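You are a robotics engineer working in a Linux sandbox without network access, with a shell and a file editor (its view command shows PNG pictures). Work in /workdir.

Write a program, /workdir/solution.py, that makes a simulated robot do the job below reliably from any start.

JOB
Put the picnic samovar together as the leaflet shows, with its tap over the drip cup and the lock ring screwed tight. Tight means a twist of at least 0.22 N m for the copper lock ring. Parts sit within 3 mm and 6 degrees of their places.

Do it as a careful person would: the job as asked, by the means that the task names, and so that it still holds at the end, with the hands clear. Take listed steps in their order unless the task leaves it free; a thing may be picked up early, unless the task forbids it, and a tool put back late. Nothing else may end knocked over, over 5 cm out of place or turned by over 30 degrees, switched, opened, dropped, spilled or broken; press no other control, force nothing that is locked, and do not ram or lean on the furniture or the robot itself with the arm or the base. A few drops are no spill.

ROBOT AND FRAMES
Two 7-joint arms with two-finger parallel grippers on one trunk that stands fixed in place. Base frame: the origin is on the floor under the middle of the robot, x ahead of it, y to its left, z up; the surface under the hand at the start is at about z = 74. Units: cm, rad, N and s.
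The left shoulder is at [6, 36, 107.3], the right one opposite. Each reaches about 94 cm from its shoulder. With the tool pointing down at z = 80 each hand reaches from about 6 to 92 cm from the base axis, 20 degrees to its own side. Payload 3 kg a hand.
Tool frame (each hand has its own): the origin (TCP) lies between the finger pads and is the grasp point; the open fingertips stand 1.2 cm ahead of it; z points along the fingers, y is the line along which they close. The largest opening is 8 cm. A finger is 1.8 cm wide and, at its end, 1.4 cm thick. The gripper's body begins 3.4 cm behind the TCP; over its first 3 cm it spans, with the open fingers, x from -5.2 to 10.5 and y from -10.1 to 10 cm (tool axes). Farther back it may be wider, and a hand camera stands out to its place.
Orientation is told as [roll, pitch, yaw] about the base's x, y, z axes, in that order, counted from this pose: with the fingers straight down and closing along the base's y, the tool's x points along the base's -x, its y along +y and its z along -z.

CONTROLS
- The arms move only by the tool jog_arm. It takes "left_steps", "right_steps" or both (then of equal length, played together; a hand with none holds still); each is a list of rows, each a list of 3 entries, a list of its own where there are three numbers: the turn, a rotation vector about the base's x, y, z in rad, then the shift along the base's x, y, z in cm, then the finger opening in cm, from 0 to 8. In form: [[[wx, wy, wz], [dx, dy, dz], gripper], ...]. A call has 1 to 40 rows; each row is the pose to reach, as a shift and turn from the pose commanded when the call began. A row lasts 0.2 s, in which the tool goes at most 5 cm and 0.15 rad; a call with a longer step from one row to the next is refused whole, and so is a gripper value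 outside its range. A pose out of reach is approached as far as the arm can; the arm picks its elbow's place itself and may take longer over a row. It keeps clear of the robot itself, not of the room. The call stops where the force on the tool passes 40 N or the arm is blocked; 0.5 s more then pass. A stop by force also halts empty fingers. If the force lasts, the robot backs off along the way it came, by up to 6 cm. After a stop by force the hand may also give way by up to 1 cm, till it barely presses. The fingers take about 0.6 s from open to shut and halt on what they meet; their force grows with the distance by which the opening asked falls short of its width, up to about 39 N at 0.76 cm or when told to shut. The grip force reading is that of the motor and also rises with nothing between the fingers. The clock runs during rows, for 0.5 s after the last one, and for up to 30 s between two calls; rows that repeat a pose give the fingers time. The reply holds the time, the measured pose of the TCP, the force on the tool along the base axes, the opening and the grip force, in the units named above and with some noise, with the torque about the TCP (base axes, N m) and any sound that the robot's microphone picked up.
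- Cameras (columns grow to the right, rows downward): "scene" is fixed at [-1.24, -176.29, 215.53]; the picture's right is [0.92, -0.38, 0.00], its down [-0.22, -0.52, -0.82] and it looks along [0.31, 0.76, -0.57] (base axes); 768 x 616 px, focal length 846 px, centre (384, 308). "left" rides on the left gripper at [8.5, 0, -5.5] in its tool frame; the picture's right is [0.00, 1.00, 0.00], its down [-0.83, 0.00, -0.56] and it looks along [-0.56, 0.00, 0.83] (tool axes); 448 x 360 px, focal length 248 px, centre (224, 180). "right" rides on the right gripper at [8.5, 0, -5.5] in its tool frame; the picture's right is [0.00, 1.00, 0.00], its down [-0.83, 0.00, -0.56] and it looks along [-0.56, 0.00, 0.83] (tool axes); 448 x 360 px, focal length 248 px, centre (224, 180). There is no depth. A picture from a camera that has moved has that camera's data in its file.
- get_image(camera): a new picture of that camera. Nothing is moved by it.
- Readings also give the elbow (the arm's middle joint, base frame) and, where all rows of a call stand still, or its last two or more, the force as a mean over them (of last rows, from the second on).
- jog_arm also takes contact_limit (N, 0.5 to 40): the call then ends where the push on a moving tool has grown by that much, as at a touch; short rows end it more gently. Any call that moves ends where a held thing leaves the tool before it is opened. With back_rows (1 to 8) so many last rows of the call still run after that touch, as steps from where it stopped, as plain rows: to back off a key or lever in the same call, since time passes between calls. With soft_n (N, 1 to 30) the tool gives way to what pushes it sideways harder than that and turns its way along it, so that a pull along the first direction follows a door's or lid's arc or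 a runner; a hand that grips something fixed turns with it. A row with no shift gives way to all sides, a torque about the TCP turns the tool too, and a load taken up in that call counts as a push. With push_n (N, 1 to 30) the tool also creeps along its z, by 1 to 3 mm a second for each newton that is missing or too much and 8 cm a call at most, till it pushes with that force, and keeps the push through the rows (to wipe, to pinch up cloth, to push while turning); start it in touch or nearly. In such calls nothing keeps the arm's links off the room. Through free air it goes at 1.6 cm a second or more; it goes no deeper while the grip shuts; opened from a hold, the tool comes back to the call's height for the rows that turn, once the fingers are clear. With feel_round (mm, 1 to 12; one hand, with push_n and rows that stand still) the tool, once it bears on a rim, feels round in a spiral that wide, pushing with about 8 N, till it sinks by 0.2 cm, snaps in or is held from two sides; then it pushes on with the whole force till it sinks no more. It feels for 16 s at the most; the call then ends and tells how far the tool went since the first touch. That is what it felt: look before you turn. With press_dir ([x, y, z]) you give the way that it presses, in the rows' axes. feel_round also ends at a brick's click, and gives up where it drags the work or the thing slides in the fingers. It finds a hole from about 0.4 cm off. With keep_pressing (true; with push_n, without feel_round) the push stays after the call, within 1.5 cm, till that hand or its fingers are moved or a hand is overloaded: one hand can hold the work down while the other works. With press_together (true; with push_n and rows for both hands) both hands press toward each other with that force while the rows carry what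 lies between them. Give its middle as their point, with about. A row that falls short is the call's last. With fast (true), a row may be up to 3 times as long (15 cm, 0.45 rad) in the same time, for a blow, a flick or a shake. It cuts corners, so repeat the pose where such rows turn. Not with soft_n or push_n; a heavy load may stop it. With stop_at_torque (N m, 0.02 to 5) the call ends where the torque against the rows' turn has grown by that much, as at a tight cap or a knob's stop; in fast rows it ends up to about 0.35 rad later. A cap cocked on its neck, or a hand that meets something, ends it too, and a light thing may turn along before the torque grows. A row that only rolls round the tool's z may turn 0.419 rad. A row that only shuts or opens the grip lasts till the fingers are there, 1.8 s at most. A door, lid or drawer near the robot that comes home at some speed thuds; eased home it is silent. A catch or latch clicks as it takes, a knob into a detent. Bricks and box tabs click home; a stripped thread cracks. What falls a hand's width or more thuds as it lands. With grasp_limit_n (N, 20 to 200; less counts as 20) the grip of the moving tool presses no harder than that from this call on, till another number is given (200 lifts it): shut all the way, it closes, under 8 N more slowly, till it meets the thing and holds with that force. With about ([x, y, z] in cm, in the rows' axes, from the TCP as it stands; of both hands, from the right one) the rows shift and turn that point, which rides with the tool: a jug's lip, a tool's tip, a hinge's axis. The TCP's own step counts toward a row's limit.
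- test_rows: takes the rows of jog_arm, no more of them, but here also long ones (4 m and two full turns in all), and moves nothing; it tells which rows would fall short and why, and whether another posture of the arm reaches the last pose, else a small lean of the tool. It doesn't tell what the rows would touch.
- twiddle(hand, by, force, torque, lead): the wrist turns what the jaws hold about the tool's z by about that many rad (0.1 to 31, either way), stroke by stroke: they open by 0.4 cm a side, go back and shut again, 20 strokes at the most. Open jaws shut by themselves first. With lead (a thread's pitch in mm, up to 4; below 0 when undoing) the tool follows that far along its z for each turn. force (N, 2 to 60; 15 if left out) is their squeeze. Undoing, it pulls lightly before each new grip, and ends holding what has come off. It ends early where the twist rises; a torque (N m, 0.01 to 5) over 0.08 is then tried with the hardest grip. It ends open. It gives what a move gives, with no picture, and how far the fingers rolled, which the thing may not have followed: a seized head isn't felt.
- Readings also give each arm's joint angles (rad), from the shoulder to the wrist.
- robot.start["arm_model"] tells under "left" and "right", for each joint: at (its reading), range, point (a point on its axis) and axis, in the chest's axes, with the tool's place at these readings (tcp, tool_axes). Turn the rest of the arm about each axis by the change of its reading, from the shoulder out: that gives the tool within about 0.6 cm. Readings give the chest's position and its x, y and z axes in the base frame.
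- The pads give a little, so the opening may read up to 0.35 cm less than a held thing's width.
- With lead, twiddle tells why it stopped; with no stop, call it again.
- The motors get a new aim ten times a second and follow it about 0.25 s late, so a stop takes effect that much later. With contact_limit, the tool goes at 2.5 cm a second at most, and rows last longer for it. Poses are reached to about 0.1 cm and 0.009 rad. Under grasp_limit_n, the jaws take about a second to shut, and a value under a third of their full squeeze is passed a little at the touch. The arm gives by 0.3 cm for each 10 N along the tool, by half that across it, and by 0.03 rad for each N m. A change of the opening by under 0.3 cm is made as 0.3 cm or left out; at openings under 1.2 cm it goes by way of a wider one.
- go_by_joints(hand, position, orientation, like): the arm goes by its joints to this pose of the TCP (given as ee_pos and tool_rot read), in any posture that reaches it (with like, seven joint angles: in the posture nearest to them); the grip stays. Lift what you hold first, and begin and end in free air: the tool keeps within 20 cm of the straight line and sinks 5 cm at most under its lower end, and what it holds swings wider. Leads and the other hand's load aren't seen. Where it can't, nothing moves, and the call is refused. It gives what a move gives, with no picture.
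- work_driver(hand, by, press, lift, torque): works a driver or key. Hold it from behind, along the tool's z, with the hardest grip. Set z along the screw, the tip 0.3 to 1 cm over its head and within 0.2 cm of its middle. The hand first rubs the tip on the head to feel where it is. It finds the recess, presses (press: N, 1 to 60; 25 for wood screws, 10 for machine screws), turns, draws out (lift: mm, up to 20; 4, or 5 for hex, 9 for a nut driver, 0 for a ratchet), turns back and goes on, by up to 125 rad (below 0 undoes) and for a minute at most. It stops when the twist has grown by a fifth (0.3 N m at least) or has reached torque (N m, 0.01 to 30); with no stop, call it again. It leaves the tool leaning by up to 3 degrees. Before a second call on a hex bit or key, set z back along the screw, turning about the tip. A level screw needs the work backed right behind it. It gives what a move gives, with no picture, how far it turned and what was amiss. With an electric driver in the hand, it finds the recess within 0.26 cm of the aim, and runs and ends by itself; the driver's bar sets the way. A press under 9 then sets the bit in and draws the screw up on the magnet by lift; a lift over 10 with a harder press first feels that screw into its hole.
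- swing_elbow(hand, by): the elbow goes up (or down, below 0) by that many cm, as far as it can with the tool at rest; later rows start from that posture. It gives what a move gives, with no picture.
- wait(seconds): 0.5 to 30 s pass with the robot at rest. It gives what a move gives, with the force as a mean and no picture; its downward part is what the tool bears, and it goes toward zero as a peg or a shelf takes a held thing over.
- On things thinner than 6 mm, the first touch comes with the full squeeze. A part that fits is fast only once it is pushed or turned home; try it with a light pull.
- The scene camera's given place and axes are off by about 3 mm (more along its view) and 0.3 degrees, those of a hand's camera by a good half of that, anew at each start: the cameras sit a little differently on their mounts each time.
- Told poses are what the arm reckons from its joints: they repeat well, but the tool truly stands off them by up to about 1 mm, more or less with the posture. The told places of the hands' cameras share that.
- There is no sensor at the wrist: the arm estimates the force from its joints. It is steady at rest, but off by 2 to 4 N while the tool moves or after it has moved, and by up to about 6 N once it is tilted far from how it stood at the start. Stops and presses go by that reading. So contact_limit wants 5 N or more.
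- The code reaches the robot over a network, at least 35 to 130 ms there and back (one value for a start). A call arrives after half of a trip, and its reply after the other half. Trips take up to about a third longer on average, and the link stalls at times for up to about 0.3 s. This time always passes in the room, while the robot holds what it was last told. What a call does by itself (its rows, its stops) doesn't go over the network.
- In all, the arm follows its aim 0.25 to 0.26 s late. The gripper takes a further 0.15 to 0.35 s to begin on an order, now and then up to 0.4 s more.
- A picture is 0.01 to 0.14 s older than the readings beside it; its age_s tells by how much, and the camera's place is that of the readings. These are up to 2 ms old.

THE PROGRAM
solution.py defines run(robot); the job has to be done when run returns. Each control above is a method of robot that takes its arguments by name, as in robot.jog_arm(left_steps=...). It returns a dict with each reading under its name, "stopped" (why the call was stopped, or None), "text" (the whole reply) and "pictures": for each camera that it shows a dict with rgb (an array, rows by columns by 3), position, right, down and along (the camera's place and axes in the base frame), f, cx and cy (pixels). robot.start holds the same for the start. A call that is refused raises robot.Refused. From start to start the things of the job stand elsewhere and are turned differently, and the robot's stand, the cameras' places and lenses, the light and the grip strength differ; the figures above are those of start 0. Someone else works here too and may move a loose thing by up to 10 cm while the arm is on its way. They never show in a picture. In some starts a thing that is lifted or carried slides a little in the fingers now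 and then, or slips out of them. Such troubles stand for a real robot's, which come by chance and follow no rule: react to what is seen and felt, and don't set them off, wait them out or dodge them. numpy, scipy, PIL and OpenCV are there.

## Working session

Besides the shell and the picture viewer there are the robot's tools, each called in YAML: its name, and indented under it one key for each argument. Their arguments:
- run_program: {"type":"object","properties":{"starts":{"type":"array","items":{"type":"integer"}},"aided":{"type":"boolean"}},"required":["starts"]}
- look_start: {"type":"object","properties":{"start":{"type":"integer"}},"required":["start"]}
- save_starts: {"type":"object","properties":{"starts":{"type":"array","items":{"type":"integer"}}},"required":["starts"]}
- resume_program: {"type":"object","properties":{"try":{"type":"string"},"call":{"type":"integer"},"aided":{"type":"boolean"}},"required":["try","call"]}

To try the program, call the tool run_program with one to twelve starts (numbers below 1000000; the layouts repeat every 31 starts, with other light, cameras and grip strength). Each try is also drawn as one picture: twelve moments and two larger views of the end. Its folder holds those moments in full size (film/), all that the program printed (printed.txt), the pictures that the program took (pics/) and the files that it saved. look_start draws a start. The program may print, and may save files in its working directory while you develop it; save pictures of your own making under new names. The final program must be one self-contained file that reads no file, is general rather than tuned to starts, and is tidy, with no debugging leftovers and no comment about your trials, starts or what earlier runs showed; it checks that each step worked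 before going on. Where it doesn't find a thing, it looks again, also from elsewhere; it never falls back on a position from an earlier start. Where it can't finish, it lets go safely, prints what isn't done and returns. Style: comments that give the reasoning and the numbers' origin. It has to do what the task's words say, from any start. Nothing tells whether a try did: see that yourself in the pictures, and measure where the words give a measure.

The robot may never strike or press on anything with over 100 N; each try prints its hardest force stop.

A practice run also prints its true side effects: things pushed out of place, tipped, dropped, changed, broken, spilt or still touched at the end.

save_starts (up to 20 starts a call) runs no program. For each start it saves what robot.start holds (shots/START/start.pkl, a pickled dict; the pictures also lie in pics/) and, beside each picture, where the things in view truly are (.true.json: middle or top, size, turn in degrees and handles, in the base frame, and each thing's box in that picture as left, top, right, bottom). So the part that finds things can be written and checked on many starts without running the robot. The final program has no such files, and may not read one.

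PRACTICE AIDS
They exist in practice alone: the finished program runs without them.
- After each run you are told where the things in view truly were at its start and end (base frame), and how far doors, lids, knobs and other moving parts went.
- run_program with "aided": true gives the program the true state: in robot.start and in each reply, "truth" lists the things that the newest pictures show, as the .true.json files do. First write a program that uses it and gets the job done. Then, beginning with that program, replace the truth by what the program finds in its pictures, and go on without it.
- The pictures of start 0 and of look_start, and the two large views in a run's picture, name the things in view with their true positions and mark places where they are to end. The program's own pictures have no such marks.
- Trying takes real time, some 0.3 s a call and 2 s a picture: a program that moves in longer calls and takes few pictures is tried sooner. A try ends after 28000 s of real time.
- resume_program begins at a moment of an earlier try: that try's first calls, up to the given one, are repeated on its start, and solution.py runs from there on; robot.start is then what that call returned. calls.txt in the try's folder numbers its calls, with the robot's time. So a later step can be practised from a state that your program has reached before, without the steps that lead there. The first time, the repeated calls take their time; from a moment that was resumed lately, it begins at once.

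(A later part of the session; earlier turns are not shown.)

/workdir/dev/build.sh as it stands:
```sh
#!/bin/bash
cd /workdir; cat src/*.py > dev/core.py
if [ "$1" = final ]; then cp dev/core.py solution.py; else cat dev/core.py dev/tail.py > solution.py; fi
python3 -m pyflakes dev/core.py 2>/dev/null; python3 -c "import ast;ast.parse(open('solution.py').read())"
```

run_program:
  starts: [85,88,102,103,112,83,47]
  aided: true

```text
start 85: the program ran to its end; ended at 73 s after 29 calls; force stops 0; side effects: none; picture: runs/085_start85/film.png
truly, at the start (base frame, cm): samovar foot middle [78.8, -7.0, 77.0], turned -69.0 degrees; ash drawer middle [63.7, -39.7, 75.6], turned -84.0 degrees; samovar tank middle [78.0, 25.2, 82.5], turned -93.0 degrees; iron grate middle [73.3, 12.9, 76.0], turned -93.0 degrees; samovar ring lid middle [83.2, -48.1, 75.9], turned -84.0 degrees; tap key middle [64.3, 13.3, 77.2], turned -93.0 degrees; brass drip cup middle [64.1, 20.3, 75.9], turned -93.0 degrees; samovar crown middle [73.5, -51.2, 76.1], turned -84.0 degrees; blue china cover middle [65.0, -51.7, 76.1], turned -84.0 degrees; blue china pot middle [76.4, -36.6, 77.5], turned -84.0 degrees; copper lock ring middle [64.2, 28.8, 75.2], turned -93.0 degrees; samovar tank tray middle [74.7, 21.3, 74.9], turned -93.0 degrees
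truly, at the end (base frame, cm): samovar foot middle [71.0, -2.1, 77.0], turned -76.0 degrees; ash drawer middle [63.7, -39.7, 75.6], turned -84.0 degrees; samovar tank middle [78.0, 25.2, 82.5], turned -93.0 degrees; iron grate middle [73.3, 12.9, 76.0], turned -93.0 degrees; samovar ring lid middle [83.2, -48.1, 75.9], turned -84.0 degrees; tap key middle [64.3, 13.3, 77.2], turned -93.0 degrees; brass drip cup middle [64.1, 20.3, 75.9], turned -93.0 degrees; samovar crown middle [73.5, -51.2, 76.1], turned -84.0 degrees; blue china cover middle [65.0, -51.7, 76.1], turned -84.0 degrees; blue china pot middle [76.4, -36.6, 77.5], turned -84.0 degrees; copper lock ring middle [64.2, 28.8, 75.2], turned -93.0 degrees; samovar tank tray middle [74.7, 21.3, 74.9], turned -93.0 degrees; china teapot tray middle [74.1, -43.1, 74.7], turned -84.0 degrees; samovar leaflet middle [103.6, -4.6, 87.3], turned -89.0 degrees
calls 29 time 72.6 pictures 7

start 88: the program ran to its end; ended at 74 s after 29 calls; force stops 0; side effects: none; picture: runs/085_start88/film.png
truly, at the start (base frame, cm): samovar foot middle [74.3, -0.6, 77.0], turned -75.0 degrees; ash drawer middle [64.0, -22.0, 75.6], turned -91.0 degrees; samovar tank middle [76.2, 37.4, 82.5], turned -87.0 degrees; iron grate middle [72.8, 24.7, 76.0], turned -87.0 degrees; samovar ring lid middle [82.3, -32.9, 75.9], turned -91.0 degrees; tap key middle [63.8, 24.2, 77.2], turned -87.0 degrees; brass drip cup middle [62.9, 31.1, 75.9], turned -87.0 degrees; samovar crown middle [72.3, -34.7, 76.1], turned -91.0 degrees; blue china cover middle [63.8, -34.1, 76.1], turned -91.0 degrees; blue china pot middle [77.0, -20.6, 77.5], turned -91.0 degrees; copper lock ring middle [62.1, 39.6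, 75.2], turned -87.0 degrees; samovar tank tray middle [73.3, 33.2, 74.9], turned -87.0 degrees; china teapot tray middle [73.9, -26.7, 74.7], turned -91.0 degrees
truly, at the end (base frame, cm): samovar foot middle [68.2, 5.4, 77.0], turned -96.0 degrees; ash drawer middle [64.0, -22.0, 75.6], turned -91.0 degrees; samovar tank middle [76.2, 37.4, 82.5], turned -87.0 degrees; iron grate middle [72.8, 24.7, 76.0], turned -87.0 degrees; samovar ring lid middle [82.3, -32.9, 75.9], turned -91.0 degrees; tap key middle [63.8, 24.2, 77.2], turned -87.0 degrees; brass drip cup middle [62.9, 31.1, 75.9], turned -87.0 degrees; samovar crown middle [72.3, -34.7, 76.1], turned -91.0 degrees; blue china cover middle [63.8, -34.1, 76.1], turned -91.0 degrees; blue china pot middle [77.0, -20.6, 77.5], turned -91.0 degrees; copper lock ring middle [62.1, 39.6, 75.2], turned -87.0 degrees; samovar tank tray middle [73.3, 33.2, 74.9], turned -87.0 degrees; china teapot tray middle [73.9, -26.7, 74.7], turned -91.0 degrees
calls 29 time 73.7 pictures 7

start 102: the program ran to its end; ended at 77 s after 31 calls; force stops 0; side effects: none; picture: runs/085_start102/film.png
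truly, at the start (base frame, cm): samovar foot middle [74.4, 1.4, 77.0], turned -106.0 degrees; ash drawer middle [63.9, -30.5, 75.6], turned -95.0 degrees; samovar tank middle [76.9, 32.2, 82.5], turned -84.0 degrees; iron grate middle [74.1, 19.3, 76.0], turned -84.0 degrees; samovar ring lid middle [81.3, -42.7, 75.9], turned -95.0 degrees; tap key middle [65.1, 18.4, 77.2], turned -84.0 degrees; brass drip cup middle [63.9, 25.4, 75.9], turned -84.0 degrees; samovar crown middle [71.2, -43.8, 76.1], turned -95.0 degrees; blue china cover middle [62.8, -42.5, 76.1], turned -95.0 degrees; blue china pot middle [77.0, -30.1, 77.5], turned -95.0 degrees; copper lock ring middle [62.8, 33.8, 75.2], turned -84.0 degrees; china teapot tray middle [73.4, -36.0, 74.7], turned -95.0 degrees; samovar tank tray middle [74.2, 27.9, 74.9], turned -84.0 degrees
truly, at the end (base frame, cm): samovar foot middle [71.4, 1.3, 77.0], turned -106.0 degrees; ash drawer middle [63.9, -30.5, 75.6], turned -95.0 degrees; samovar tank middle [76.9, 32.2, 82.5], turned -84.0 degrees; iron grate middle [74.1, 19.3, 76.0], turned -84.0 degrees; samovar ring lid middle [81.3, -42.7, 75.9], turned -95.0 degrees; tap key middle [65.1, 18.4, 77.2], turned -84.0 degrees; brass drip cup middle [63.9, 25.4, 75.9], turned -84.0 degrees; blue china pot middle [77.0, -30.1, 77.5], turned -95.0 degrees; copper lock ring middle [62.8, 33.8, 75.2], turned -84.0 degrees; samovar tank tray middle [74.2, 27.9, 74.9], turned -84.0 degrees
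calls 31 time 76.8 pictures 7

start 103: the program ran to its end; ended at 73 s after 29 calls; force stops 0; side effects: none; picture: runs/085_start103/film.png
truly, at the start (base frame, cm): samovar foot middle [76.3, 1.7, 77.0], turned -60.0 degrees; ash drawer middle [69.1, -24.3, 75.6], turned -83.0 degrees; samovar tank middle [83.0, 36.0, 82.5], turned -97.0 degrees; iron grate middle [77.3, 24.1, 76.0], turned -97.0 degrees; samovar ring lid middle [88.7, -32.6, 75.9], turned -83.0 degrees; tap key middle [68.4, 25.3, 77.2], turned -97.0 degrees; brass drip cup middle [68.8, 32.3, 75.9], turned -97.0 degrees; samovar crown middle [79.0, -35.8, 76.1], turned -83.0 degrees; blue china cover middle [70.5, -36.3, 76.1], turned -83.0 degrees; blue china pot middle [81.8, -21.1, 77.5], turned -83.0 degrees; copper lock ring middle [69.6, 40.8, 75.2], turned -97.0 degrees; samovar tank tray middle [79.4, 32.4, 74.9], turned -97.0 degrees; china teapot tray middle [79.6, -27.7, 74.7], turned -83.0 degrees
truly, at the end (base frame, cm): samovar foot middle [71.2, 2.0, 77.0], turned -88.0 degrees; ash drawer middle [69.1, -24.3, 75.6], turned -83.0 degrees; samovar tank middle [83.0, 36.0, 82.5], turned -97.0 degrees; iron grate middle [77.3, 24.1, 76.0], turned -97.0 degrees; samovar ring lid middle [88.7, -32.6, 75.9], turned -83.0 degrees; tap key middle [68.4, 25.3, 77.2], turned -97.0 degrees; brass drip cup middle [68.8, 32.3, 75.9], turned -97.0 degrees; samovar crown middle [79.0, -35.8, 76.1], turned -83.0 degrees; blue china cover middle [70.5, -36.3, 76.1], turned -83.0 degrees; blue china pot middle [81.8, -21.1, 77.5], turned -83.0 degrees; copper lock ring middle [69.6, 40.8, 75.2], turned -97.0 degrees; china teapot tray middle [79.6, -27.7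, 74.7], turned -83.0 degrees; samovar tank tray middle [79.4, 32.4, 74.9], turned -97.0 degrees
calls 29 time 72.8 pictures 7

start 112: the program ran to its end; ended at 74 s after 31 calls; force stops 0; side effects: none; picture: runs/085_start112/film.png
truly, at the start (base frame, cm): samovar foot middle [76.6, -5.1, 77.0], turned -95.0 degrees; ash drawer middle [65.9, -29.1, 75.6], turned -88.0 degrees; samovar tank middle [77.3, 29.0, 82.5], turned -84.0 degrees; iron grate middle [74.5, 16.1, 76.0], turned -84.0 degrees; samovar ring lid middle [84.7, -39.1, 75.9], turned -88.0 degrees; tap key middle [65.6, 15.2, 77.2], turned -84.0 degrees; brass drip cup middle [64.3, 22.1, 75.9], turned -84.0 degrees; samovar crown middle [74.8, -41.4, 76.1], turned -88.0 degrees; blue china cover middle [66.2, -41.1, 76.1], turned -88.0 degrees; blue china pot middle [78.8, -27.1, 77.5], turned -88.0 degrees; copper lock ring middle [63.1, 30.5, 75.2], turned -84.0 degrees; china teapot tray middle [76.0, -33.4, 74.7], turned -88.0 degrees; samovar tank tray middle [74.6, 24.7, 74.9], turned -84.0 degrees
truly, at the end (base frame, cm): samovar foot middle [72.3, -0.2, 77.0], turned -102.0 degrees; ash drawer middle [65.9, -29.1, 75.6], turned -88.0 degrees; samovar tank middle [77.3, 29.0, 82.5], turned -84.0 degrees; iron grate middle [74.5, 16.1, 76.0], turned -84.0 degrees; samovar ring lid middle [84.7, -39.1, 75.9], turned -88.0 degrees; tap key middle [65.6, 15.2, 77.2], turned -84.0 degrees; brass drip cup middle [64.3, 22.1, 75.9], turned -84.0 degrees; samovar crown middle [74.8, -41.4, 76.1], turned -88.0 degrees; blue china cover middle [66.2, -41.1, 76.1], turned -88.0 degrees; blue china pot middle [78.8, -27.1, 77.5], turned -88.0 degrees;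 copper lock ring middle [63.1, 30.5, 75.2], turned -84.0 degrees; samovar tank tray middle [74.6, 24.7, 74.9], turned -84.0 degrees
calls 31 time 73.5 pictures 7

start 83: the program ran to its end; ended at 142 s after 51 calls; force stops 0; side effects: none; picture: runs/085_start83/film.png
truly, at the start (base frame, cm): samovar foot middle [81.0, -1.5, 77.0], turned -96.0 degrees; ash drawer middle [63.2, -28.0, 75.6], turned -86.0 degrees; samovar tank middle [76.5, 35.5, 82.5], turned -91.0 degrees; iron grate middle [72.3, 23.1, 76.0], turned -91.0 degrees; samovar ring lid middle [82.3, -37.4, 75.9], turned -86.0 degrees; tap key middle [63.3, 23.1, 77.2], turned -91.0 degrees; brass drip cup middle [62.8, 30.2, 75.9], turned -91.0 degrees; samovar crown middle [72.5, -40.1, 76.1], turned -86.0 degrees; blue china cover middle [63.9, -40.1, 76.1], turned -86.0 degrees; blue china pot middle [76.1, -25.6, 77.5], turned -86.0 degrees; copper lock ring middle [62.6, 38.7, 75.2], turned -91.0 degrees; samovar tank tray middle [73.3, 31.5, 74.9], turned -91.0 degrees; china teapot tray middle [73.5, -32.0, 74.7], turned -86.0 degrees
truly, at the end (base frame, cm): samovar foot middle [70.1, 1.3, 77.0], turned -104.0 degrees; ash drawer middle [63.2, -28.0, 75.6], turned -86.0 degrees; samovar tank middle [76.5, 35.5, 82.5], turned -91.0 degrees; iron grate middle [72.3, 23.1, 76.0], turned -91.0 degrees; samovar ring lid middle [82.3, -37.4, 75.9], turned -86.0 degrees; tap key middle [63.3, 23.1, 77.2], turned -91.0 degrees; brass drip cup middle [62.8, 30.2, 75.9], turned -91.0 degrees; samovar crown middle [72.5, -40.1, 76.1], turned -86.0 degrees; blue china cover middle [63.9, -40.1, 76.1], turned -86.0 degrees; blue china pot middle [76.1, -25.6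, 77.5], turned -86.0 degrees; copper lock ring middle [62.6, 38.7, 75.2], turned -91.0 degrees; samovar tank tray middle [73.3, 31.5, 74.9], turned -91.0 degrees
calls 51 time 142.3 pictures 11

start 47: the program ran to its end; ended at 80 s after 31 calls; force stops 0; side effects: none; picture: runs/085_start47/film.png
truly, at the start (base frame, cm): samovar foot middle [80.3, -3.3, 77.0], turned -103.0 degrees; ash drawer middle [66.8, -22.9, 75.6], turned -93.0 degrees; samovar tank middle [77.9, 38.0, 82.5], turned -85.0 degrees; iron grate middle [75.0, 25.2, 76.0], turned -85.0 degrees; samovar ring lid middle [84.7, -34.5, 75.9], turned -93.0 degrees; tap key middle [66.0, 24.4, 77.2], turned -85.0 degrees; brass drip cup middle [64.9, 31.3, 75.9], turned -85.0 degrees; samovar crown middle [74.6, -36.0, 76.1], turned -93.0 degrees; blue china cover middle [66.1, -35.0, 76.1], turned -93.0 degrees; blue china pot middle [79.9, -22.0, 77.5], turned -93.0 degrees; copper lock ring middle [63.8, 39.7, 75.2], turned -85.0 degrees; china teapot tray middle [76.5, -28.1, 74.7], turned -93.0 degrees; samovar tank tray middle [75.2, 33.7, 74.9], turned -85.0 degrees
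truly, at the end (base frame, cm): samovar foot middle [67.1, 2.8, 77.0], turned -104.0 degrees; ash drawer middle [66.8, -22.9, 75.6], turned -93.0 degrees; samovar tank middle [77.9, 38.0, 82.5], turned -85.0 degrees; iron grate middle [75.0, 25.2, 76.0], turned -85.0 degrees; samovar ring lid middle [84.7, -34.5, 75.9], turned -93.0 degrees; tap key middle [66.0, 24.4, 77.2], turned -85.0 degrees; brass drip cup middle [64.9, 31.3, 75.9], turned -85.0 degrees; samovar crown middle [74.6, -36.0, 76.1], turned -93.0 degrees; blue china cover middle [66.1, -35.0, 76.1], turned -93.0 degrees; blue china pot middle [79.9, -22.0, 77.5], turned -93.0 degrees; copper lock ring middle [63.8, 39.7, 75.2], turned -85.0 degrees; samovar tank tray middle [75.2, 33.7, 74.9], turned -85.0 degrees
calls 31 time 79.6 pictures 7
```

```bash
cd /workdir && sh dev/build.sh final; cp solution.py dev/solution_v3.py; rm -rf dev/src_v3; cp -r src dev/src_v3; md5sum solution.py; awk 'length>121' solution.py; diff <(cat dev/solution_v2.py) solution.py | grep '^>' | cut -c1-125
```

```text
bc9cff278647facdd7a554d87a34aacf  solution.py
> # The foot's weight lies toward the cup's end, and would tip it round pads that close across it. Its socket
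> # has twelve sides; these yaws lay the pads flat on the ones nearest to its length.
> LENGTHWISE = np.radians([75, 105, 255, 285])
>     "foot": Part(None, None, UP * 0.3, (0, 0, 5.8), 8.0, 6.2, LENGTHWISE, ONE),
> TAP, TAP_WIDTH = (-8.51, 0, 3.4), 1.96  # the middle of the tap's body; its width between the pads
> TANK_LUGS = [TAP, (0, 7.8, 9.62), (0, -7.8, 9.62)]  # tap and handles; one of them sticks up from a fallen tank
>     def on_foot(self, name):
>         """Whether another part lies on the foot or in it, within the error of sight."""
>         points = skin_of([(SHAPES[name], self.poses[name])], 0.5)
>         return name != "foot" and clearance(points, [(SHAPES["foot"], self.poses["foot"])]) < 0.3
> 
>         tank, and that one's pose against the tank.
> 
>         It has the tap between the front halves of its pads. With less lean its wrist would come within 4 cm
>         of the turning hand; with 0.1 rad more its sixth joint would be at its stop."""
>         grasp = tool_at(TAP, pitch=-0.75) @ frame((0, 0, -0.6))
>         tool, over_ring = self.poses["tank"] @ grasp, tool_at(self.poses["ring"][:3, 3] + PARTS["ring"].hold)
>         plans = []
>         for turner, holder in (arms, arms[::-1]):
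>             cost = sum(self.awkwardness(holder, tool @ frame((0, 0, -back)), 8, self.things(), 0) for back in (0, 6))
>             # The holding wrist is best on its own side, out of the other arm's way.
>             cost += 0.1 * max(0, turner.sign * carry(tool, (0, 0, -holder.WRIST_BACK))[1]) ** 2
>             cost += 2 * max(0, 2 - spare) ** 2 if spare > 0.3 else np.inf
>         return site if cost < np.inf else foot  # with no free place, each step has to make its own room
>         """Grasps a part so that it can go to the goal, after moving aside what is in the way."""
>         self.draw_out(arm)
>         self.travel(arm, arm.within_reach(shifted(tool, UP * 2.5)))
>         with contextlib.suppress(Mishap):
>             self.locate_held(arm, arm.look())
>             tool = self.tool_for(arm, plan.goal, tool)
>                 self.carry_foot(site)
>     def carry_foot(self, site):
>         """The heavy foot stays between the trays, and is raised just enough to pass over their rims."""
>         arm = self.take("foot", site).arm
>         tool = site @ inverse(arm.grip)
>         self.draw_out(arm)
>         arm.move(arm.within_reach(shifted(tool, UP * 2.0)), step=1.0)
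>         self.set_down(arm, tool, TABLE)
>         self.locate("foot", [self.front_view(arm)], 0.3, least=SURE)
> 
>         # The foot is carried by its socket, which the tank will fill, and not with a loose part on it.
>         if "tank" not in table.seated and not table.on_foot(name):
>                 self.draw_out(arm)
>         """Turns the tank by its tap till that is over the cup, or that many rad past it.
>         The tap sits low, so a push there doesn't tip the tank as one at a handle would. The fingers then stay
>         0.2 cm off it on both sides: they bar the tank from turning, but don't strain it in its socket."""
>         self.locate("tank", [arm.look()], 0.1)
>             raise Mishap("the fingers met something at the tap")
>         for gap in (0.45, -0.36):  # the last, short step touches gently, and presses with about 17 N
>             arm.fingers_to(TAP_WIDTH + gap)
>         if abs(arm.width - TAP_WIDTH) > 0.22:
>             raise Mishap("the fingers missed the tap")
>         arm.fingers_to(TAP_WIDTH + 0.45)
>         # The twist will take the tank back by 0.06 rad: its tap's play between the fingers, and the arm's give.
```

run_program:
  starts: [61,90,91,92,113,114,115,116,117,118,119,120]

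```text
start 61: the program ran to its end; ended at 921 s after 490 calls; force stops 0; side effects: none; picture: runs/086_start61/film.png
truly, at the start (base frame, cm): samovar foot middle [78.4, 0.1, 77.0], turned -82.0 degrees; ash drawer middle [64.5, -23.2, 75.6], turned -95.0 degrees; samovar tank middle [76.6, 34.0, 82.5], turned -86.0 degrees; iron grate middle [73.3, 21.3, 76.0], turned -86.0 degrees; samovar ring lid middle [82.0, -35.4, 75.9], turned -95.0 degrees; tap key middle [64.3, 20.7, 77.2], turned -86.0 degrees; brass drip cup middle [63.4, 27.6, 75.9], turned -86.0 degrees; samovar crown middle [71.8, -36.4, 76.1], turned -95.0 degrees; blue china cover middle [63.4, -35.2, 76.1], turned -95.0 degrees; blue china pot middle [77.6, -22.7, 77.5], turned -95.0 degrees; copper lock ring middle [62.5, 36.1, 75.2], turned -86.0 degrees; samovar tank tray middle [73.7, 29.8, 74.9], turned -86.0 degrees; china teapot tray middle [74.1, -28.6, 74.7], turned -95.0 degrees
truly, at the end (base frame, cm): samovar foot middle [69.6, 4.2, 77.0], turned -97.0 degrees; ash drawer middle [73.5, 1.5, 75.4], turned -98.0 degrees; samovar tank middle [71.0, 3.9, 87.1], turned -97.0 degrees; samovar ring lid middle [73.9, 3.5, 91.2], turned -45.0 degrees; tap key middle [65.4, 4.5, 84.4], turned -98.0 degrees; brass drip cup middle [63.0, 4.9, 75.7], turned -78.0 degrees; samovar crown middle [73.9, 3.6, 95.2], turned -116.0 degrees; blue china cover middle [73.8, 3.6, 102.6], turned -72.0 degrees; blue china pot middle [73.8, 3.8, 98.8], turned -97.0 degrees; copper lock ring middle [73.9, 3.5, 93.1], turned -116.0 degrees; china teapot tray middle [74.1, -28.6, 74.7], turned -95.0 degrees; samovar tank tray middle [73.7, 29.8, 74.9], turned -86.0 degrees
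the tank slipped out of the fingers; trying again
the lid is not where it was; trying again

start 90: the program ran to its end; ended at 612 s after 338 calls; force stops 0; side effects: none; picture: runs/086_start90/film.png
truly, at the start (base frame, cm): samovar foot middle [78.8, -9.4, 77.0], turned -92.0 degrees; ash drawer middle [62.4, -29.5, 75.6], turned -90.0 degrees; samovar tank middle [77.4, 33.0, 82.5], turned -85.0 degrees; iron grate middle [74.5, 20.1, 76.0], turned -85.0 degrees; samovar ring lid middle [80.9, -39.9, 75.9], turned -90.0 degrees; tap key middle [65.5, 19.3, 77.2], turned -85.0 degrees; brass drip cup middle [64.4, 26.2, 75.9], turned -85.0 degrees; samovar crown middle [71.0, -41.9, 76.1], turned -90.0 degrees; blue china cover middle [62.5, -41.5, 76.1], turned -90.0 degrees; blue china pot middle [75.3, -27.7, 77.5], turned -90.0 degrees; copper lock ring middle [63.3, 34.6, 75.2], turned -85.0 degrees; china teapot tray middle [72.4, -33.9, 74.7], turned -90.0 degrees; samovar tank tray middle [74.7, 28.7, 74.9], turned -85.0 degrees
truly, at the end (base frame, cm): samovar foot middle [71.6, -1.0, 77.0], turned -105.0 degrees; ash drawer middle [75.1, -4.3, 75.4], turned -105.0 degrees; samovar tank middle [72.9, -1.4, 87.1], turned -106.0 degrees; samovar ring lid middle [75.8, -2.3, 91.2], turned -43.0 degrees; tap key middle [67.5, 0.1, 84.4], turned -107.0 degrees; brass drip cup middle [65.2, 0.6, 75.7], turned -85.0 degrees; samovar crown middle [75.8, -2.2, 95.2], turned 0.0 degrees; blue china cover middle [75.8, -2.2, 102.6], turned -60.0 degrees; blue china pot middle [75.8, -2.0, 98.8], turned -105.0 degrees; copper lock ring middle [75.7, -2.2, 93.1], turned -121.0 degrees; china teapot tray middle [72.4,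 -33.9, 74.7], turned -90.0 degrees; samovar tank tray middle [74.7, 28.7, 74.9], turned -85.0 degrees

start 91: the program ran to its end; ended at 600 s after 327 calls; force stops 0; side effects: none; picture: runs/086_start91/film.png
truly, at the start (base frame, cm): samovar foot middle [74.1, -5.0, 77.0], turned -112.0 degrees; ash drawer middle [66.4, -33.7, 75.6], turned -92.0 degrees; samovar tank middle [77.4, 28.5, 82.5], turned -79.0 degrees; iron grate middle [75.7, 15.4, 76.0], turned -79.0 degrees; samovar ring lid middle [84.4, -45.0, 75.9], turned -92.0 degrees; tap key middle [66.8, 13.8, 77.2], turned -79.0 degrees; brass drip cup middle [65.1, 20.6, 75.9], turned -79.0 degrees; samovar crown middle [74.3, -46.6, 76.1], turned -92.0 degrees; blue china cover middle [65.8, -45.7, 76.1], turned -92.0 degrees; blue china pot middle [79.4, -32.6, 77.5], turned -92.0 degrees; copper lock ring middle [63.2, 28.9, 75.2], turned -79.0 degrees; samovar tank tray middle [75.1, 24.0, 74.9], turned -79.0 degrees; china teapot tray middle [76.2, -38.7, 74.7], turned -92.0 degrees
truly, at the end (base frame, cm): samovar foot middle [69.4, -4.2, 77.0], turned -105.0 degrees; ash drawer middle [72.9, -7.3, 75.4], turned -105.0 degrees; samovar tank middle [70.7, -4.7, 87.1], turned -104.0 degrees; samovar ring lid middle [73.5, -5.4, 91.2], turned -48.0 degrees; tap key middle [65.3, -3.3, 84.4], turned -106.0 degrees; brass drip cup middle [63.0, -2.6, 75.7], turned -94.0 degrees; samovar crown middle [73.5, -5.4, 95.2], turned -2.0 degrees; blue china cover middle [73.5, -5.4, 102.6], turned -47.0 degrees; blue china pot middle [73.5, -5.2, 98.8], turned -104.0 degrees; copper lock ring middle [73.5, -5.4, 93.1], turned -115.0 degrees; china teapot tray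 middle [76.2, -38.7, 74.7], turned -92.0 degrees; samovar tank tray middle [75.1, 24.0, 74.9], turned -79.0 degrees

start 92: the program ran to its end; ended at 610 s after 342 calls; force stops 0; side effects: none; picture: runs/086_start92/film.png
truly, at the start (base frame, cm): samovar foot middle [78.4, 0.1, 77.0], turned -82.0 degrees; ash drawer middle [64.5, -23.2, 75.6], turned -95.0 degrees; samovar tank middle [76.6, 34.0, 82.5], turned -86.0 degrees; iron grate middle [73.3, 21.3, 76.0], turned -86.0 degrees; samovar ring lid middle [82.0, -35.4, 75.9], turned -95.0 degrees; tap key middle [64.3, 20.7, 77.2], turned -86.0 degrees; brass drip cup middle [63.4, 27.6, 75.9], turned -86.0 degrees; samovar crown middle [71.8, -36.4, 76.1], turned -95.0 degrees; blue china cover middle [63.4, -35.2, 76.1], turned -95.0 degrees; blue china pot middle [77.6, -22.7, 77.5], turned -95.0 degrees; copper lock ring middle [62.5, 36.1, 75.2], turned -86.0 degrees; samovar tank tray middle [73.7, 29.8, 74.9], turned -86.0 degrees; china teapot tray middle [74.1, -28.6, 74.7], turned -95.0 degrees
truly, at the end (base frame, cm): samovar foot middle [69.5, 4.2, 77.0], turned -96.0 degrees; ash drawer middle [73.4, 1.6, 75.4], turned -97.0 degrees; samovar tank middle [70.8, 3.9, 87.1], turned -97.0 degrees; samovar ring lid middle [73.7, 3.6, 91.2], turned -46.0 degrees; tap key middle [65.3, 4.5, 84.4], turned -96.0 degrees; brass drip cup middle [62.9, 4.9, 75.7], turned -77.0 degrees; samovar crown middle [73.8, 3.6, 95.2], turned -112.0 degrees; blue china cover middle [73.8, 3.7, 102.6], turned -72.0 degrees; blue china pot middle [73.9, 3.9, 98.8], turned -96.0 degrees; copper lock ring middle [73.7, 3.6, 93.1], turned -115.0 degrees; china teapot tray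 middle [74.1, -28.6, 74.7], turned -95.0 degrees; samovar tank tray middle [73.7, 29.8, 74.9], turned -86.0 degrees

start 113: the program ran to its end; ended at 682 s after 381 calls; force stops 0; side effects: none; picture: runs/086_start113/film.png
truly, at the start (base frame, cm): samovar foot middle [77.9, 1.0, 77.0], turned -121.0 degrees; ash drawer middle [63.5, -26.5, 75.6], turned -91.0 degrees; samovar tank middle [76.8, 35.7, 82.5], turned -83.0 degrees; iron grate middle [74.2, 22.8, 76.0], turned -83.0 degrees; samovar ring lid middle [81.9, -37.3, 75.9], turned -91.0 degrees; tap key middle [65.2, 21.7, 77.2], turned -83.0 degrees; brass drip cup middle [63.9, 28.6, 75.9], turned -83.0 degrees; samovar crown middle [71.9, -39.1, 76.1], turned -91.0 degrees; blue china cover middle [63.4, -38.5, 76.1], turned -91.0 degrees; blue china pot middle [76.6, -25.0, 77.5], turned -91.0 degrees; copper lock ring middle [62.6, 37.0, 75.2], turned -83.0 degrees; samovar tank tray middle [74.2, 31.3, 74.9], turned -83.0 degrees; china teapot tray middle [73.5, -31.2, 74.7], turned -91.0 degrees
truly, at the end (base frame, cm): samovar foot middle [72.0, 1.3, 77.0], turned -104.0 degrees; ash drawer middle [75.6, -1.9, 75.4], turned -104.0 degrees; samovar tank middle [73.2, 0.8, 87.1], turned -105.0 degrees; samovar ring lid middle [76.0, 0.2, 91.2], turned -44.0 degrees; tap key middle [67.8, 2.3, 84.4], turned -106.0 degrees; brass drip cup middle [65.5, 2.9, 75.7], turned -73.0 degrees; samovar crown middle [76.1, 0.1, 95.2], turned -2.0 degrees; blue china cover middle [76.2, 0.2, 102.6], turned -61.0 degrees; blue china pot middle [76.2, 0.4, 98.8], turned -104.0 degrees; copper lock ring middle [76.0, 0.1, 93.1], turned -120.0 degrees; china teapot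 tray middle [73.5, -31.2, 74.7], turned -91.0 degrees; samovar tank tray middle [74.2, 31.3, 74.9], turned -83.0 degrees
the grate slipped out of the fingers; trying again

start 114: the program ran to its end; ended at 644 s after 341 calls; force stops 0; side effects: none; picture: runs/086_start114/film.png
truly, at the start (base frame, cm): samovar foot middle [81.0, -1.5, 77.0], turned -96.0 degrees; ash drawer middle [63.2, -28.0, 75.6], turned -86.0 degrees; samovar tank middle [76.5, 35.5, 82.5], turned -91.0 degrees; iron grate middle [72.3, 23.1, 76.0], turned -91.0 degrees; samovar ring lid middle [82.3, -37.4, 75.9], turned -86.0 degrees; tap key middle [63.3, 23.1, 77.2], turned -91.0 degrees; brass drip cup middle [62.8, 30.2, 75.9], turned -91.0 degrees; samovar crown middle [72.5, -40.1, 76.1], turned -86.0 degrees; blue china cover middle [63.9, -40.1, 76.1], turned -86.0 degrees; blue china pot middle [76.1, -25.6, 77.5], turned -86.0 degrees; copper lock ring middle [62.6, 38.7, 75.2], turned -91.0 degrees; samovar tank tray middle [73.3, 31.5, 74.9], turned -91.0 degrees; china teapot tray middle [73.5, -32.0, 74.7], turned -86.0 degrees
truly, at the end (base frame, cm): samovar foot middle [70.2, 1.1, 77.0], turned -103.0 degrees; ash drawer middle [73.8, -1.9, 75.4], turned -103.0 degrees; samovar tank middle [71.5, 0.6, 87.1], turned -103.0 degrees; samovar ring lid middle [74.4, 0.0, 91.2], turned -11.0 degrees; tap key middle [66.0, 1.9, 84.4], turned -101.0 degrees; brass drip cup middle [63.8, 2.6, 75.7], turned -163.0 degrees; samovar crown middle [74.4, 0.0, 95.2], turned 6.0 degrees; blue china cover middle [74.4, 0.0, 102.6], turned -54.0 degrees; blue china pot middle [74.4, 0.2, 98.8], turned -102.0 degrees; copper lock ring middle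 [74.4, 0.0, 93.1], turned -127.0 degrees; china teapot tray middle [73.5, -32.0, 74.7], turned -86.0 degrees; samovar tank tray middle [73.3, 31.5, 74.9], turned -91.0 degrees

start 115: the program ran to its end; ended at 981 s after 499 calls; force stops 0; side effects: none; picture: runs/086_start115/film.png
truly, at the start (base frame, cm): samovar foot middle [78.8, -2.9, 77.0], turned -106.0 degrees; ash drawer middle [63.9, -28.5, 75.6], turned -92.0 degrees; samovar tank middle [76.5, 33.2, 82.5], turned -83.0 degrees; iron grate middle [73.8, 20.3, 76.0], turned -83.0 degrees; samovar ring lid middle [82.1, -39.6, 75.9], turned -92.0 degrees; tap key middle [64.9, 19.2, 77.2], turned -83.0 degrees; brass drip cup middle [63.6, 26.1, 75.9], turned -83.0 degrees; samovar crown middle [72.0, -41.3, 76.1], turned -92.0 degrees; blue china cover middle [63.5, -40.5, 76.1], turned -92.0 degrees; blue china pot middle [77.0, -27.2, 77.5], turned -92.0 degrees; copper lock ring middle [62.3, 34.6, 75.2], turned -83.0 degrees; china teapot tray middle [73.8, -33.4, 74.7], turned -92.0 degrees; samovar tank tray middle [73.9, 28.8, 74.9], turned -83.0 degrees
truly, at the end (base frame, cm): samovar foot middle [71.4, -1.5, 77.0], turned -103.0 degrees; ash drawer middle [75.0, -4.6, 75.4], turned -105.0 degrees; samovar tank middle [72.7, -1.9, 87.1], turned -104.0 degrees; samovar ring lid middle [75.6, -2.7, 91.2], turned -45.0 degrees; tap key middle [67.3, -0.6, 84.4], turned -105.0 degrees; brass drip cup middle [64.9, 0.0, 75.7], turned -81.0 degrees; samovar crown middle [75.6, -2.7, 95.2], turned -2.0 degrees; blue china cover middle [75.5, -2.6, 102.6], turned -60.0 degrees; blue china pot middle [75.6, -2.5, 98.8], turned -103.0 degrees; copper lock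 ring middle [75.5, -2.6, 93.1], turned -120.0 degrees; china teapot tray middle [73.8, -33.4, 74.7], turned -92.0 degrees; samovar tank tray middle [73.9, 28.8, 74.9], turned -84.0 degrees
the foot is not where it was; trying again
the tank slipped out of the fingers; trying again

start 116: the program ran to its end; ended at 731 s after 383 calls; force stops 0; side effects: none; picture: runs/086_start116/film.png
truly, at the start (base frame, cm): samovar foot middle [78.8, -7.0, 77.0], turned -69.0 degrees; ash drawer middle [63.7, -39.7, 75.6], turned -84.0 degrees; samovar tank middle [78.0, 25.2, 82.5], turned -93.0 degrees; iron grate middle [73.3, 12.9, 76.0], turned -93.0 degrees; samovar ring lid middle [83.3, -48.1, 75.9], turned -84.0 degrees; tap key middle [64.3, 13.3, 77.2], turned -93.0 degrees; brass drip cup middle [64.1, 20.3, 75.9], turned -93.0 degrees; samovar crown middle [73.5, -51.2, 76.1], turned -84.0 degrees; blue china cover middle [65.0, -51.7, 76.1], turned -84.0 degrees; blue china pot middle [76.4, -36.6, 77.5], turned -84.0 degrees; copper lock ring middle [64.2, 28.8, 75.2], turned -93.0 degrees; samovar tank tray middle [74.7, 21.3, 74.9], turned -93.0 degrees; china teapot tray middle [74.1, -43.1, 74.7], turned -84.0 degrees
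truly, at the end (base frame, cm): samovar foot middle [71.1, -2.0, 77.0], turned -75.0 degrees; ash drawer middle [75.7, -3.0, 75.4], turned -75.0 degrees; samovar tank middle [72.4, -1.7, 87.1], turned -78.0 degrees; samovar ring lid middle [75.2, -1.2, 91.2], turned -43.0 degrees; tap key middle [67.0, -2.9, 84.4], turned -77.0 degrees; brass drip cup middle [64.7, -3.8, 75.7], turned -167.0 degrees; samovar crown middle [75.3, -1.1, 95.2], turned 7.0 degrees; blue china cover middle [75.3, -1.0, 102.6], turned -55.0 degrees; blue china pot middle [75.2, -0.8, 98.8], turned -76.0 degrees; copper lock ring middle [75.3, -1.1, 93.1], turned -133.0 degrees; china teapot tray middle [67.4, -31.3, 74.7], turned -91.0 degrees
the pot is not where it was; trying again

start 117: the program ran to its end; ended at 669 s after 349 calls; force stops 0; side effects: none; picture: runs/086_start117/film.png
truly, at the start (base frame, cm): samovar foot middle [74.5, -3.1, 77.0], turned -85.0 degrees; ash drawer middle [64.3, -25.6, 75.6], turned -80.0 degrees; samovar tank middle [76.7, 35.6, 82.5], turned -90.0 degrees; iron grate middle [72.5, 23.1, 76.0], turned -90.0 degrees; samovar ring lid middle [84.4, -32.7, 75.9], turned -80.0 degrees; tap key middle [63.5, 23.2, 77.2], turned -90.0 degrees; brass drip cup middle [63.0, 30.2, 75.9], turned -90.0 degrees; samovar crown middle [74.9, -36.4, 76.1], turned -80.0 degrees; blue china cover middle [66.5, -37.5, 76.1], turned -80.0 degrees; blue china pot middle [76.8, -21.6, 77.5], turned -80.0 degrees; copper lock ring middle [62.8, 38.7, 75.2], turned -90.0 degrees; samovar tank tray middle [73.6, 31.6, 74.9], turned -90.0 degrees; china teapot tray middle [74.9, -28.3, 74.7], turned -80.0 degrees
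truly, at the end (base frame, cm): samovar foot middle [68.8, 3.9, 77.0], turned -96.0 degrees; ash drawer middle [72.8, 1.3, 75.4], turned -95.0 degrees; samovar tank middle [70.2, 3.7, 87.1], turned -97.0 degrees; samovar ring lid middle [73.1, 3.3, 91.2], turned -38.0 degrees; tap key middle [64.6, 4.4, 84.4], turned -98.0 degrees; brass drip cup middle [62.1, 4.5, 75.7], turned -81.0 degrees; samovar crown middle [73.2, 3.3, 95.2], turned -12.0 degrees; blue china cover middle [73.2, 3.3, 102.6], turned -55.0 degrees; blue china pot middle [73.2, 3.5, 98.8], turned -96.0 degrees; copper lock ring middle [73.0, 3.4, 93.1], turned -120.0 degrees; china teapot tray middle [74.9, -28.3, 74.7], turned -80.0 degrees

start 118: the program ran to its end; ended at 588 s after 325 calls; force stops 0; side effects: none; picture: runs/086_start118/film.png
truly, at the start (base frame, cm): samovar foot middle [80.8, 1.8, 77.0], turned -79.0 degrees; ash drawer middle [66.0, -27.1, 75.6], turned -99.0 degrees; samovar tank middle [77.5, 30.4, 82.5], turned -87.0 degrees; iron grate middle [74.1, 17.7, 76.0], turned -87.0 degrees; samovar ring lid middle [82.6, -40.5, 75.9], turned -99.0 degrees; tap key middle [65.1, 17.2, 77.2], turned -87.0 degrees; brass drip cup middle [64.2, 24.1, 75.9], turned -87.0 degrees; samovar crown middle [72.4, -40.9, 76.1], turned -99.0 degrees; blue china cover middle [64.1, -39.0, 76.1], turned -99.0 degrees; blue china pot middle [79.1, -27.6, 77.5], turned -99.0 degrees; copper lock ring middle [63.4, 32.6, 75.2], turned -87.0 degrees; samovar tank tray middle [74.6, 26.2, 74.9], turned -87.0 degrees; china teapot tray middle [75.2, -33.2, 74.7], turned -99.0 degrees
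truly, at the end (base frame, cm): samovar foot middle [72.0, 0.2, 77.0], turned -99.0 degrees; ash drawer middle [75.8, -2.6, 75.4], turned -99.0 degrees; samovar tank middle [73.3, -0.1, 87.1], turned -100.0 degrees; samovar ring lid middle [76.1, -0.7, 91.2], turned -66.0 degrees; tap key middle [67.8, 0.9, 84.4], turned -101.0 degrees; brass drip cup middle [65.3, 1.2, 75.7], turned -81.0 degrees; samovar crown middle [76.2, -0.6, 95.2], turned -125.0 degrees; blue china cover middle [76.2, -0.6, 102.6], turned -79.0 degrees; blue china pot middle [76.2, -0.4, 98.8], turned -99.0 degrees; copper lock ring middle [76.2, -0.6, 93.1], turned -120.0 degrees; samovar tank tray middle [74.6, 26.2, 74.9], turned -87.0 degrees; china teapot tray middle [75.2, -33.2, 74.7], turned -99.0 degrees

start 119: the program ran to its end; ended at 640 s after 346 calls; force stops 0; side effects: none; picture: runs/086_start119/film.png
truly, at the start (base frame, cm): samovar foot middle [74.3, -0.6, 77.0], turned -75.0 degrees; ash drawer middle [64.0, -22.0, 75.6], turned -91.0 degrees; samovar tank middle [76.2, 37.4, 82.5], turned -87.0 degrees; iron grate middle [72.8, 24.7, 76.0], turned -87.0 degrees; samovar ring lid middle [82.3, -32.9, 75.9], turned -91.0 degrees; tap key middle [63.8, 24.2, 77.2], turned -87.0 degrees; brass drip cup middle [62.9, 31.1, 75.9], turned -87.0 degrees; samovar crown middle [72.3, -34.7, 76.1], turned -91.0 degrees; blue china cover middle [63.8, -34.1, 76.1], turned -91.0 degrees; blue china pot middle [77.0, -20.6, 77.5], turned -91.0 degrees; copper lock ring middle [62.1, 39.6, 75.2], turned -87.0 degrees; samovar tank tray middle [73.3, 33.2, 74.9], turned -87.0 degrees; china teapot tray middle [73.9, -26.7, 74.7], turned -91.0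 degrees
truly, at the end (base frame, cm): samovar foot middle [68.6, 5.4, 77.0], turned -92.0 degrees; ash drawer middle [72.9, 3.2, 75.4], turned -92.0 degrees; samovar tank middle [70.0, 5.5, 87.1], turned -95.0 degrees; samovar ring lid middle [72.9, 5.2, 91.2], turned -31.0 degrees; tap key middle [64.4, 6.0, 84.4], turned -94.0 degrees; brass drip cup middle [61.9, 5.5, 75.7], turned -75.0 degrees; samovar crown middle [72.8, 5.2, 95.2], turned -130.0 degrees; blue china cover middle [72.8, 5.2, 102.6], turned -65.0 degrees; blue china pot middle [72.9, 5.4, 98.8], turned -94.0 degrees; copper lock ring middle [72.9, 5.2, 93.1], turned -115.0 degrees; china teapot tray middle [73.9, -26.7, 74.7], turned -91.0 degrees

start 120: the program ran to its end; ended at 593 s after 315 calls; force stops 0; side effects: none; picture: runs/086_start120/film.png
truly, at the start (base frame, cm): samovar foot middle [72.4, -12.1, 77.0], turned -72.0 degrees; ash drawer middle [65.7, -37.8, 75.6], turned -92.0 degrees; samovar tank middle [77.3, 23.5, 82.5], turned -83.0 degrees; iron grate middle [74.7, 10.6, 76.0], turned -83.0 degrees; samovar ring lid middle [83.9, -48.9, 75.9], turned -92.0 degrees; tap key middle [65.8, 9.5, 77.2], turned -83.0 degrees; brass drip cup middle [64.4, 16.4, 75.9], turned -83.0 degrees; samovar crown middle [73.9, -50.6, 76.1], turned -92.0 degrees; blue china cover middle [65.4, -49.9, 76.1], turned -92.0 degrees; blue china pot middle [78.8, -36.6, 77.5], turned -92.0 degrees; copper lock ring middle [63.1, 24.8, 75.2], turned -83.0 degrees; samovar tank tray middle [74.7, 19.2, 74.9], turned -83.0 degrees; china teapot tray middle [75.6, -42.7, 74.7], turned -92.0 degrees
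truly, at the end (base frame, cm): samovar foot middle [68.0, -6.6, 77.0], turned -86.0 degrees; ash drawer middle [72.3, -8.5, 75.4], turned -86.0 degrees; samovar tank middle [69.4, -6.6, 87.1], turned -86.0 degrees; samovar ring lid middle [72.3, -6.5, 91.2], turned -58.0 degrees; tap key middle [63.8, -7.0, 84.4], turned -87.0 degrees; brass drip cup middle [61.4, -7.2, 75.7], turned -93.0 degrees; samovar crown middle [72.4, -6.4, 95.2], turned -13.0 degrees; blue china cover middle [72.5, -6.4, 102.6], turned -58.0 degrees; blue china pot middle [72.4, -6.2, 98.8], turned -86.0 degrees; copper lock ring middle [72.3, -6.5, 93.1], turned -101.0 degrees
```

```bash
cd /workdir; md5sum solution.py dev/solution_v3.py runs/086_start116/solution.py; grep -n "open(\|pickle\|truth\|print(" solution.py; ls runs/086_start116/film; ls runs/086_start116/pics/*.png | xargs -n1 basename | tr '\n' ' '; echo; ls runs/086_start113/pics/*.png | xargs -n1 basename | head -55 | tr '\n' ' '
```

```text
bc9cff278647facdd7a554d87a34aacf  solution.py
bc9cff278647facdd7a554d87a34aacf  dev/solution_v3.py
bc9cff278647facdd7a554d87a34aacf  runs/086_start116/solution.py
1167:    def reopen(self, name):
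2095:        self.table.reopen("key")
2130:            table.reopen(PARTS[name].on)
2132:            table.reopen("cup")
2156:                print(f"{mishap}; trying again")
2168:        print(f"Not done: {undone} ({trouble})")
00_0s.png
01_56s.png
02_83s.png
03_113s.png
04_142s.png
05_179s.png
06_236s.png
07_300s.png
08_379s.png
09_472s.png
10_607s.png
11_731s.png
000_left.png 000_right.png 000_scene.png 003_right.png 006_left.png 012_left.png 016_left.png 019_left.png 021_left.png 035_left.png 039_left.png 041_left.png 044_left.png 051_left.png 053_left.png 059_left.png 067_right.png 069_right.png 071_right.png 079_right.png 081_right.png 089_right.png 096_left.png 099_left.png 101_left.png 108_left.png 110_left.png 116_left.png 120_left.png 123_left.png 125_left.png 131_left.png 133_left.png 141_left.png 147_right.png 149_right.png 151_right.png 158_right.png 160_right.png 169_right.png 173_right.png 177_right.png 179_right.png 181_right.png 188_right.png 190_right.png 195_right.png 202_left.png 204_left.png 206_left.png 212_left.png 214_left.png 219_left.png 225_right.png 228_right.png 238_left.png 278_left.png 284_right.png 287_right.png 290_right.png 294_right.png 297_right.png 299_right.png 304_right.png 306_right.png 311_right.png 315_right.png 320_right.png 323_left.png 328_left.png 334_right.png 340_right.png 346_right.png 353_right.png 359_right.png 362_right.png 370_right.png 373_right.png 376_right.png 380_right.png 383_right.png 386_right.png 388_right.png 394_right.png 396_right.png 404_right.png 407_right.png 409_right.png 411_right.png 417_right.png 419_right.png 424_right.png 427_right.png 
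000_left.png 000_right.png 000_scene.png 003_right.png 008_left.png 014_left.png 021_right.png 023_right.png 026_right.png 040_right.png 047_left.png 049_left.png 052_left.png 059_left.png 061_left.png 067_left.png 075_right.png 077_right.png 079_right.png 085_right.png 087_right.png 094_right.png 101_left.png 103_left.png 106_left.png 114_right.png 118_left.png 124_left.png 128_left.png 132_left.png 135_left.png 139_left.png 142_left.png 144_left.png 146_left.png 153_left.png 155_left.png 161_left.png 164_left.png 166_left.png 169_left.png 174_left.png 176_left.png 184_left.png 187_left.png 189_left.png 192_left.png 198_left.png 200_left.png 209_left.png 212_left.png 219_right.png 221_right.png 223_right.png 230_right.png xargs: basename: terminated by signal 13
```

View /workdir/runs/086_start116/film.png

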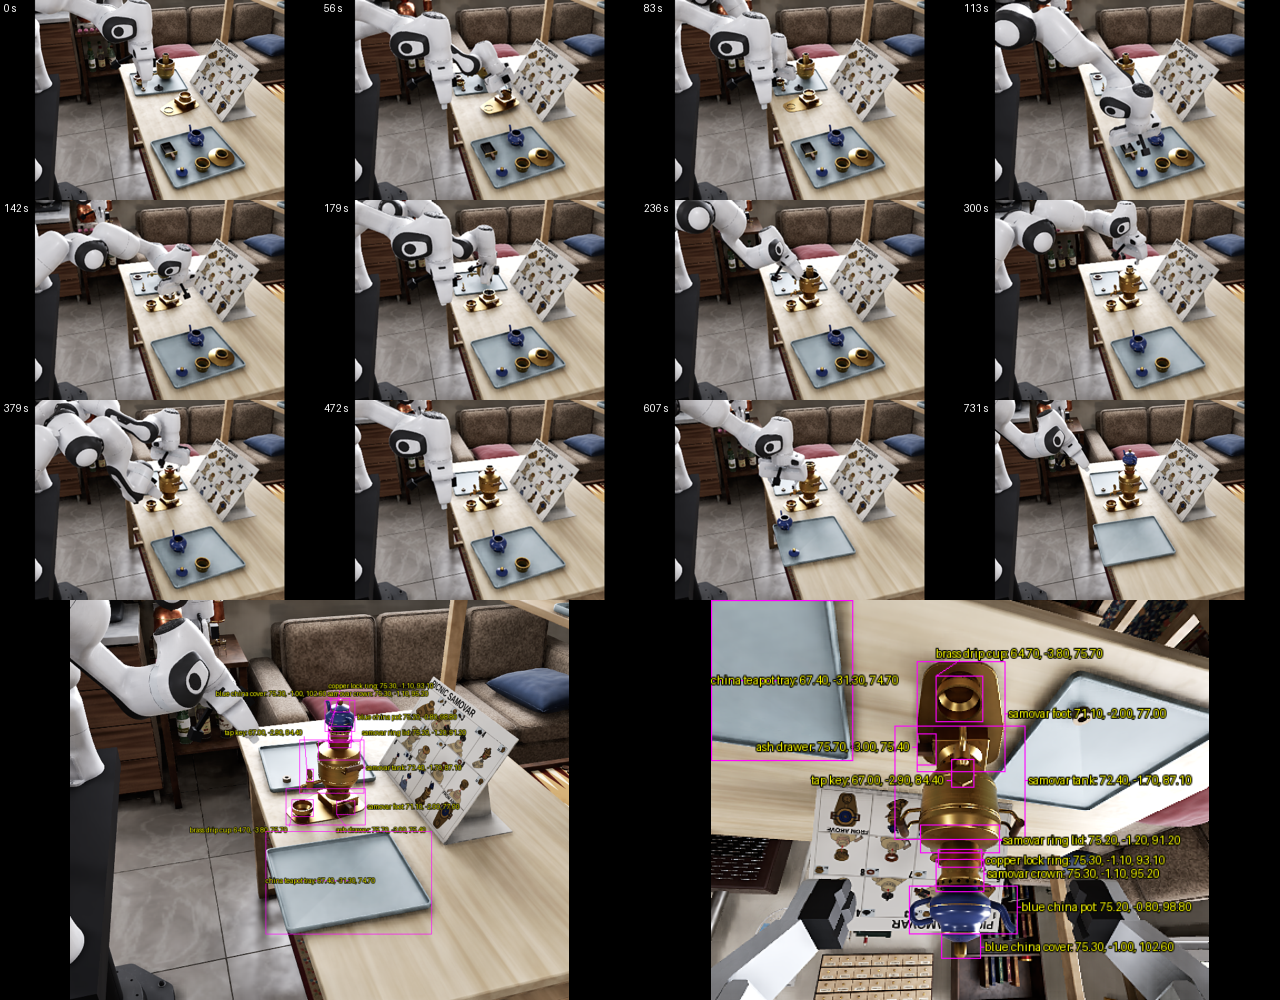

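```bash
cd /workdir && md5sum solution.py dev/solution_v3.py && ls runs/086_start116 && cat runs/086_start116/printed.txt | tail -40 && ls runs/086_start116/pics | grep png | awk -F_ '$1>=300 && $1<=420' | tr '\n' ' '
```

```text
bc9cff278647facdd7a554d87a34aacf  solution.py
bc9cff278647facdd7a554d87a34aacf  dev/solution_v3.py
calls.txt
film
film.png
pics
printed.txt
solution.py
the pot is not where it was; trying again
304_right.png 306_right.png 311_right.png 315_right.png 320_right.png 323_left.png 328_left.png 334_right.png 340_right.png 346_right.png 353_right.png 359_right.png 362_right.png 370_right.png 373_right.png 376_right.png 380_right.png 383_right.png 386_right.png 388_right.png 394_right.png 396_right.png 404_right.png 407_right.png 409_right.png 411_right.png 417_right.png 419_right.png 
```

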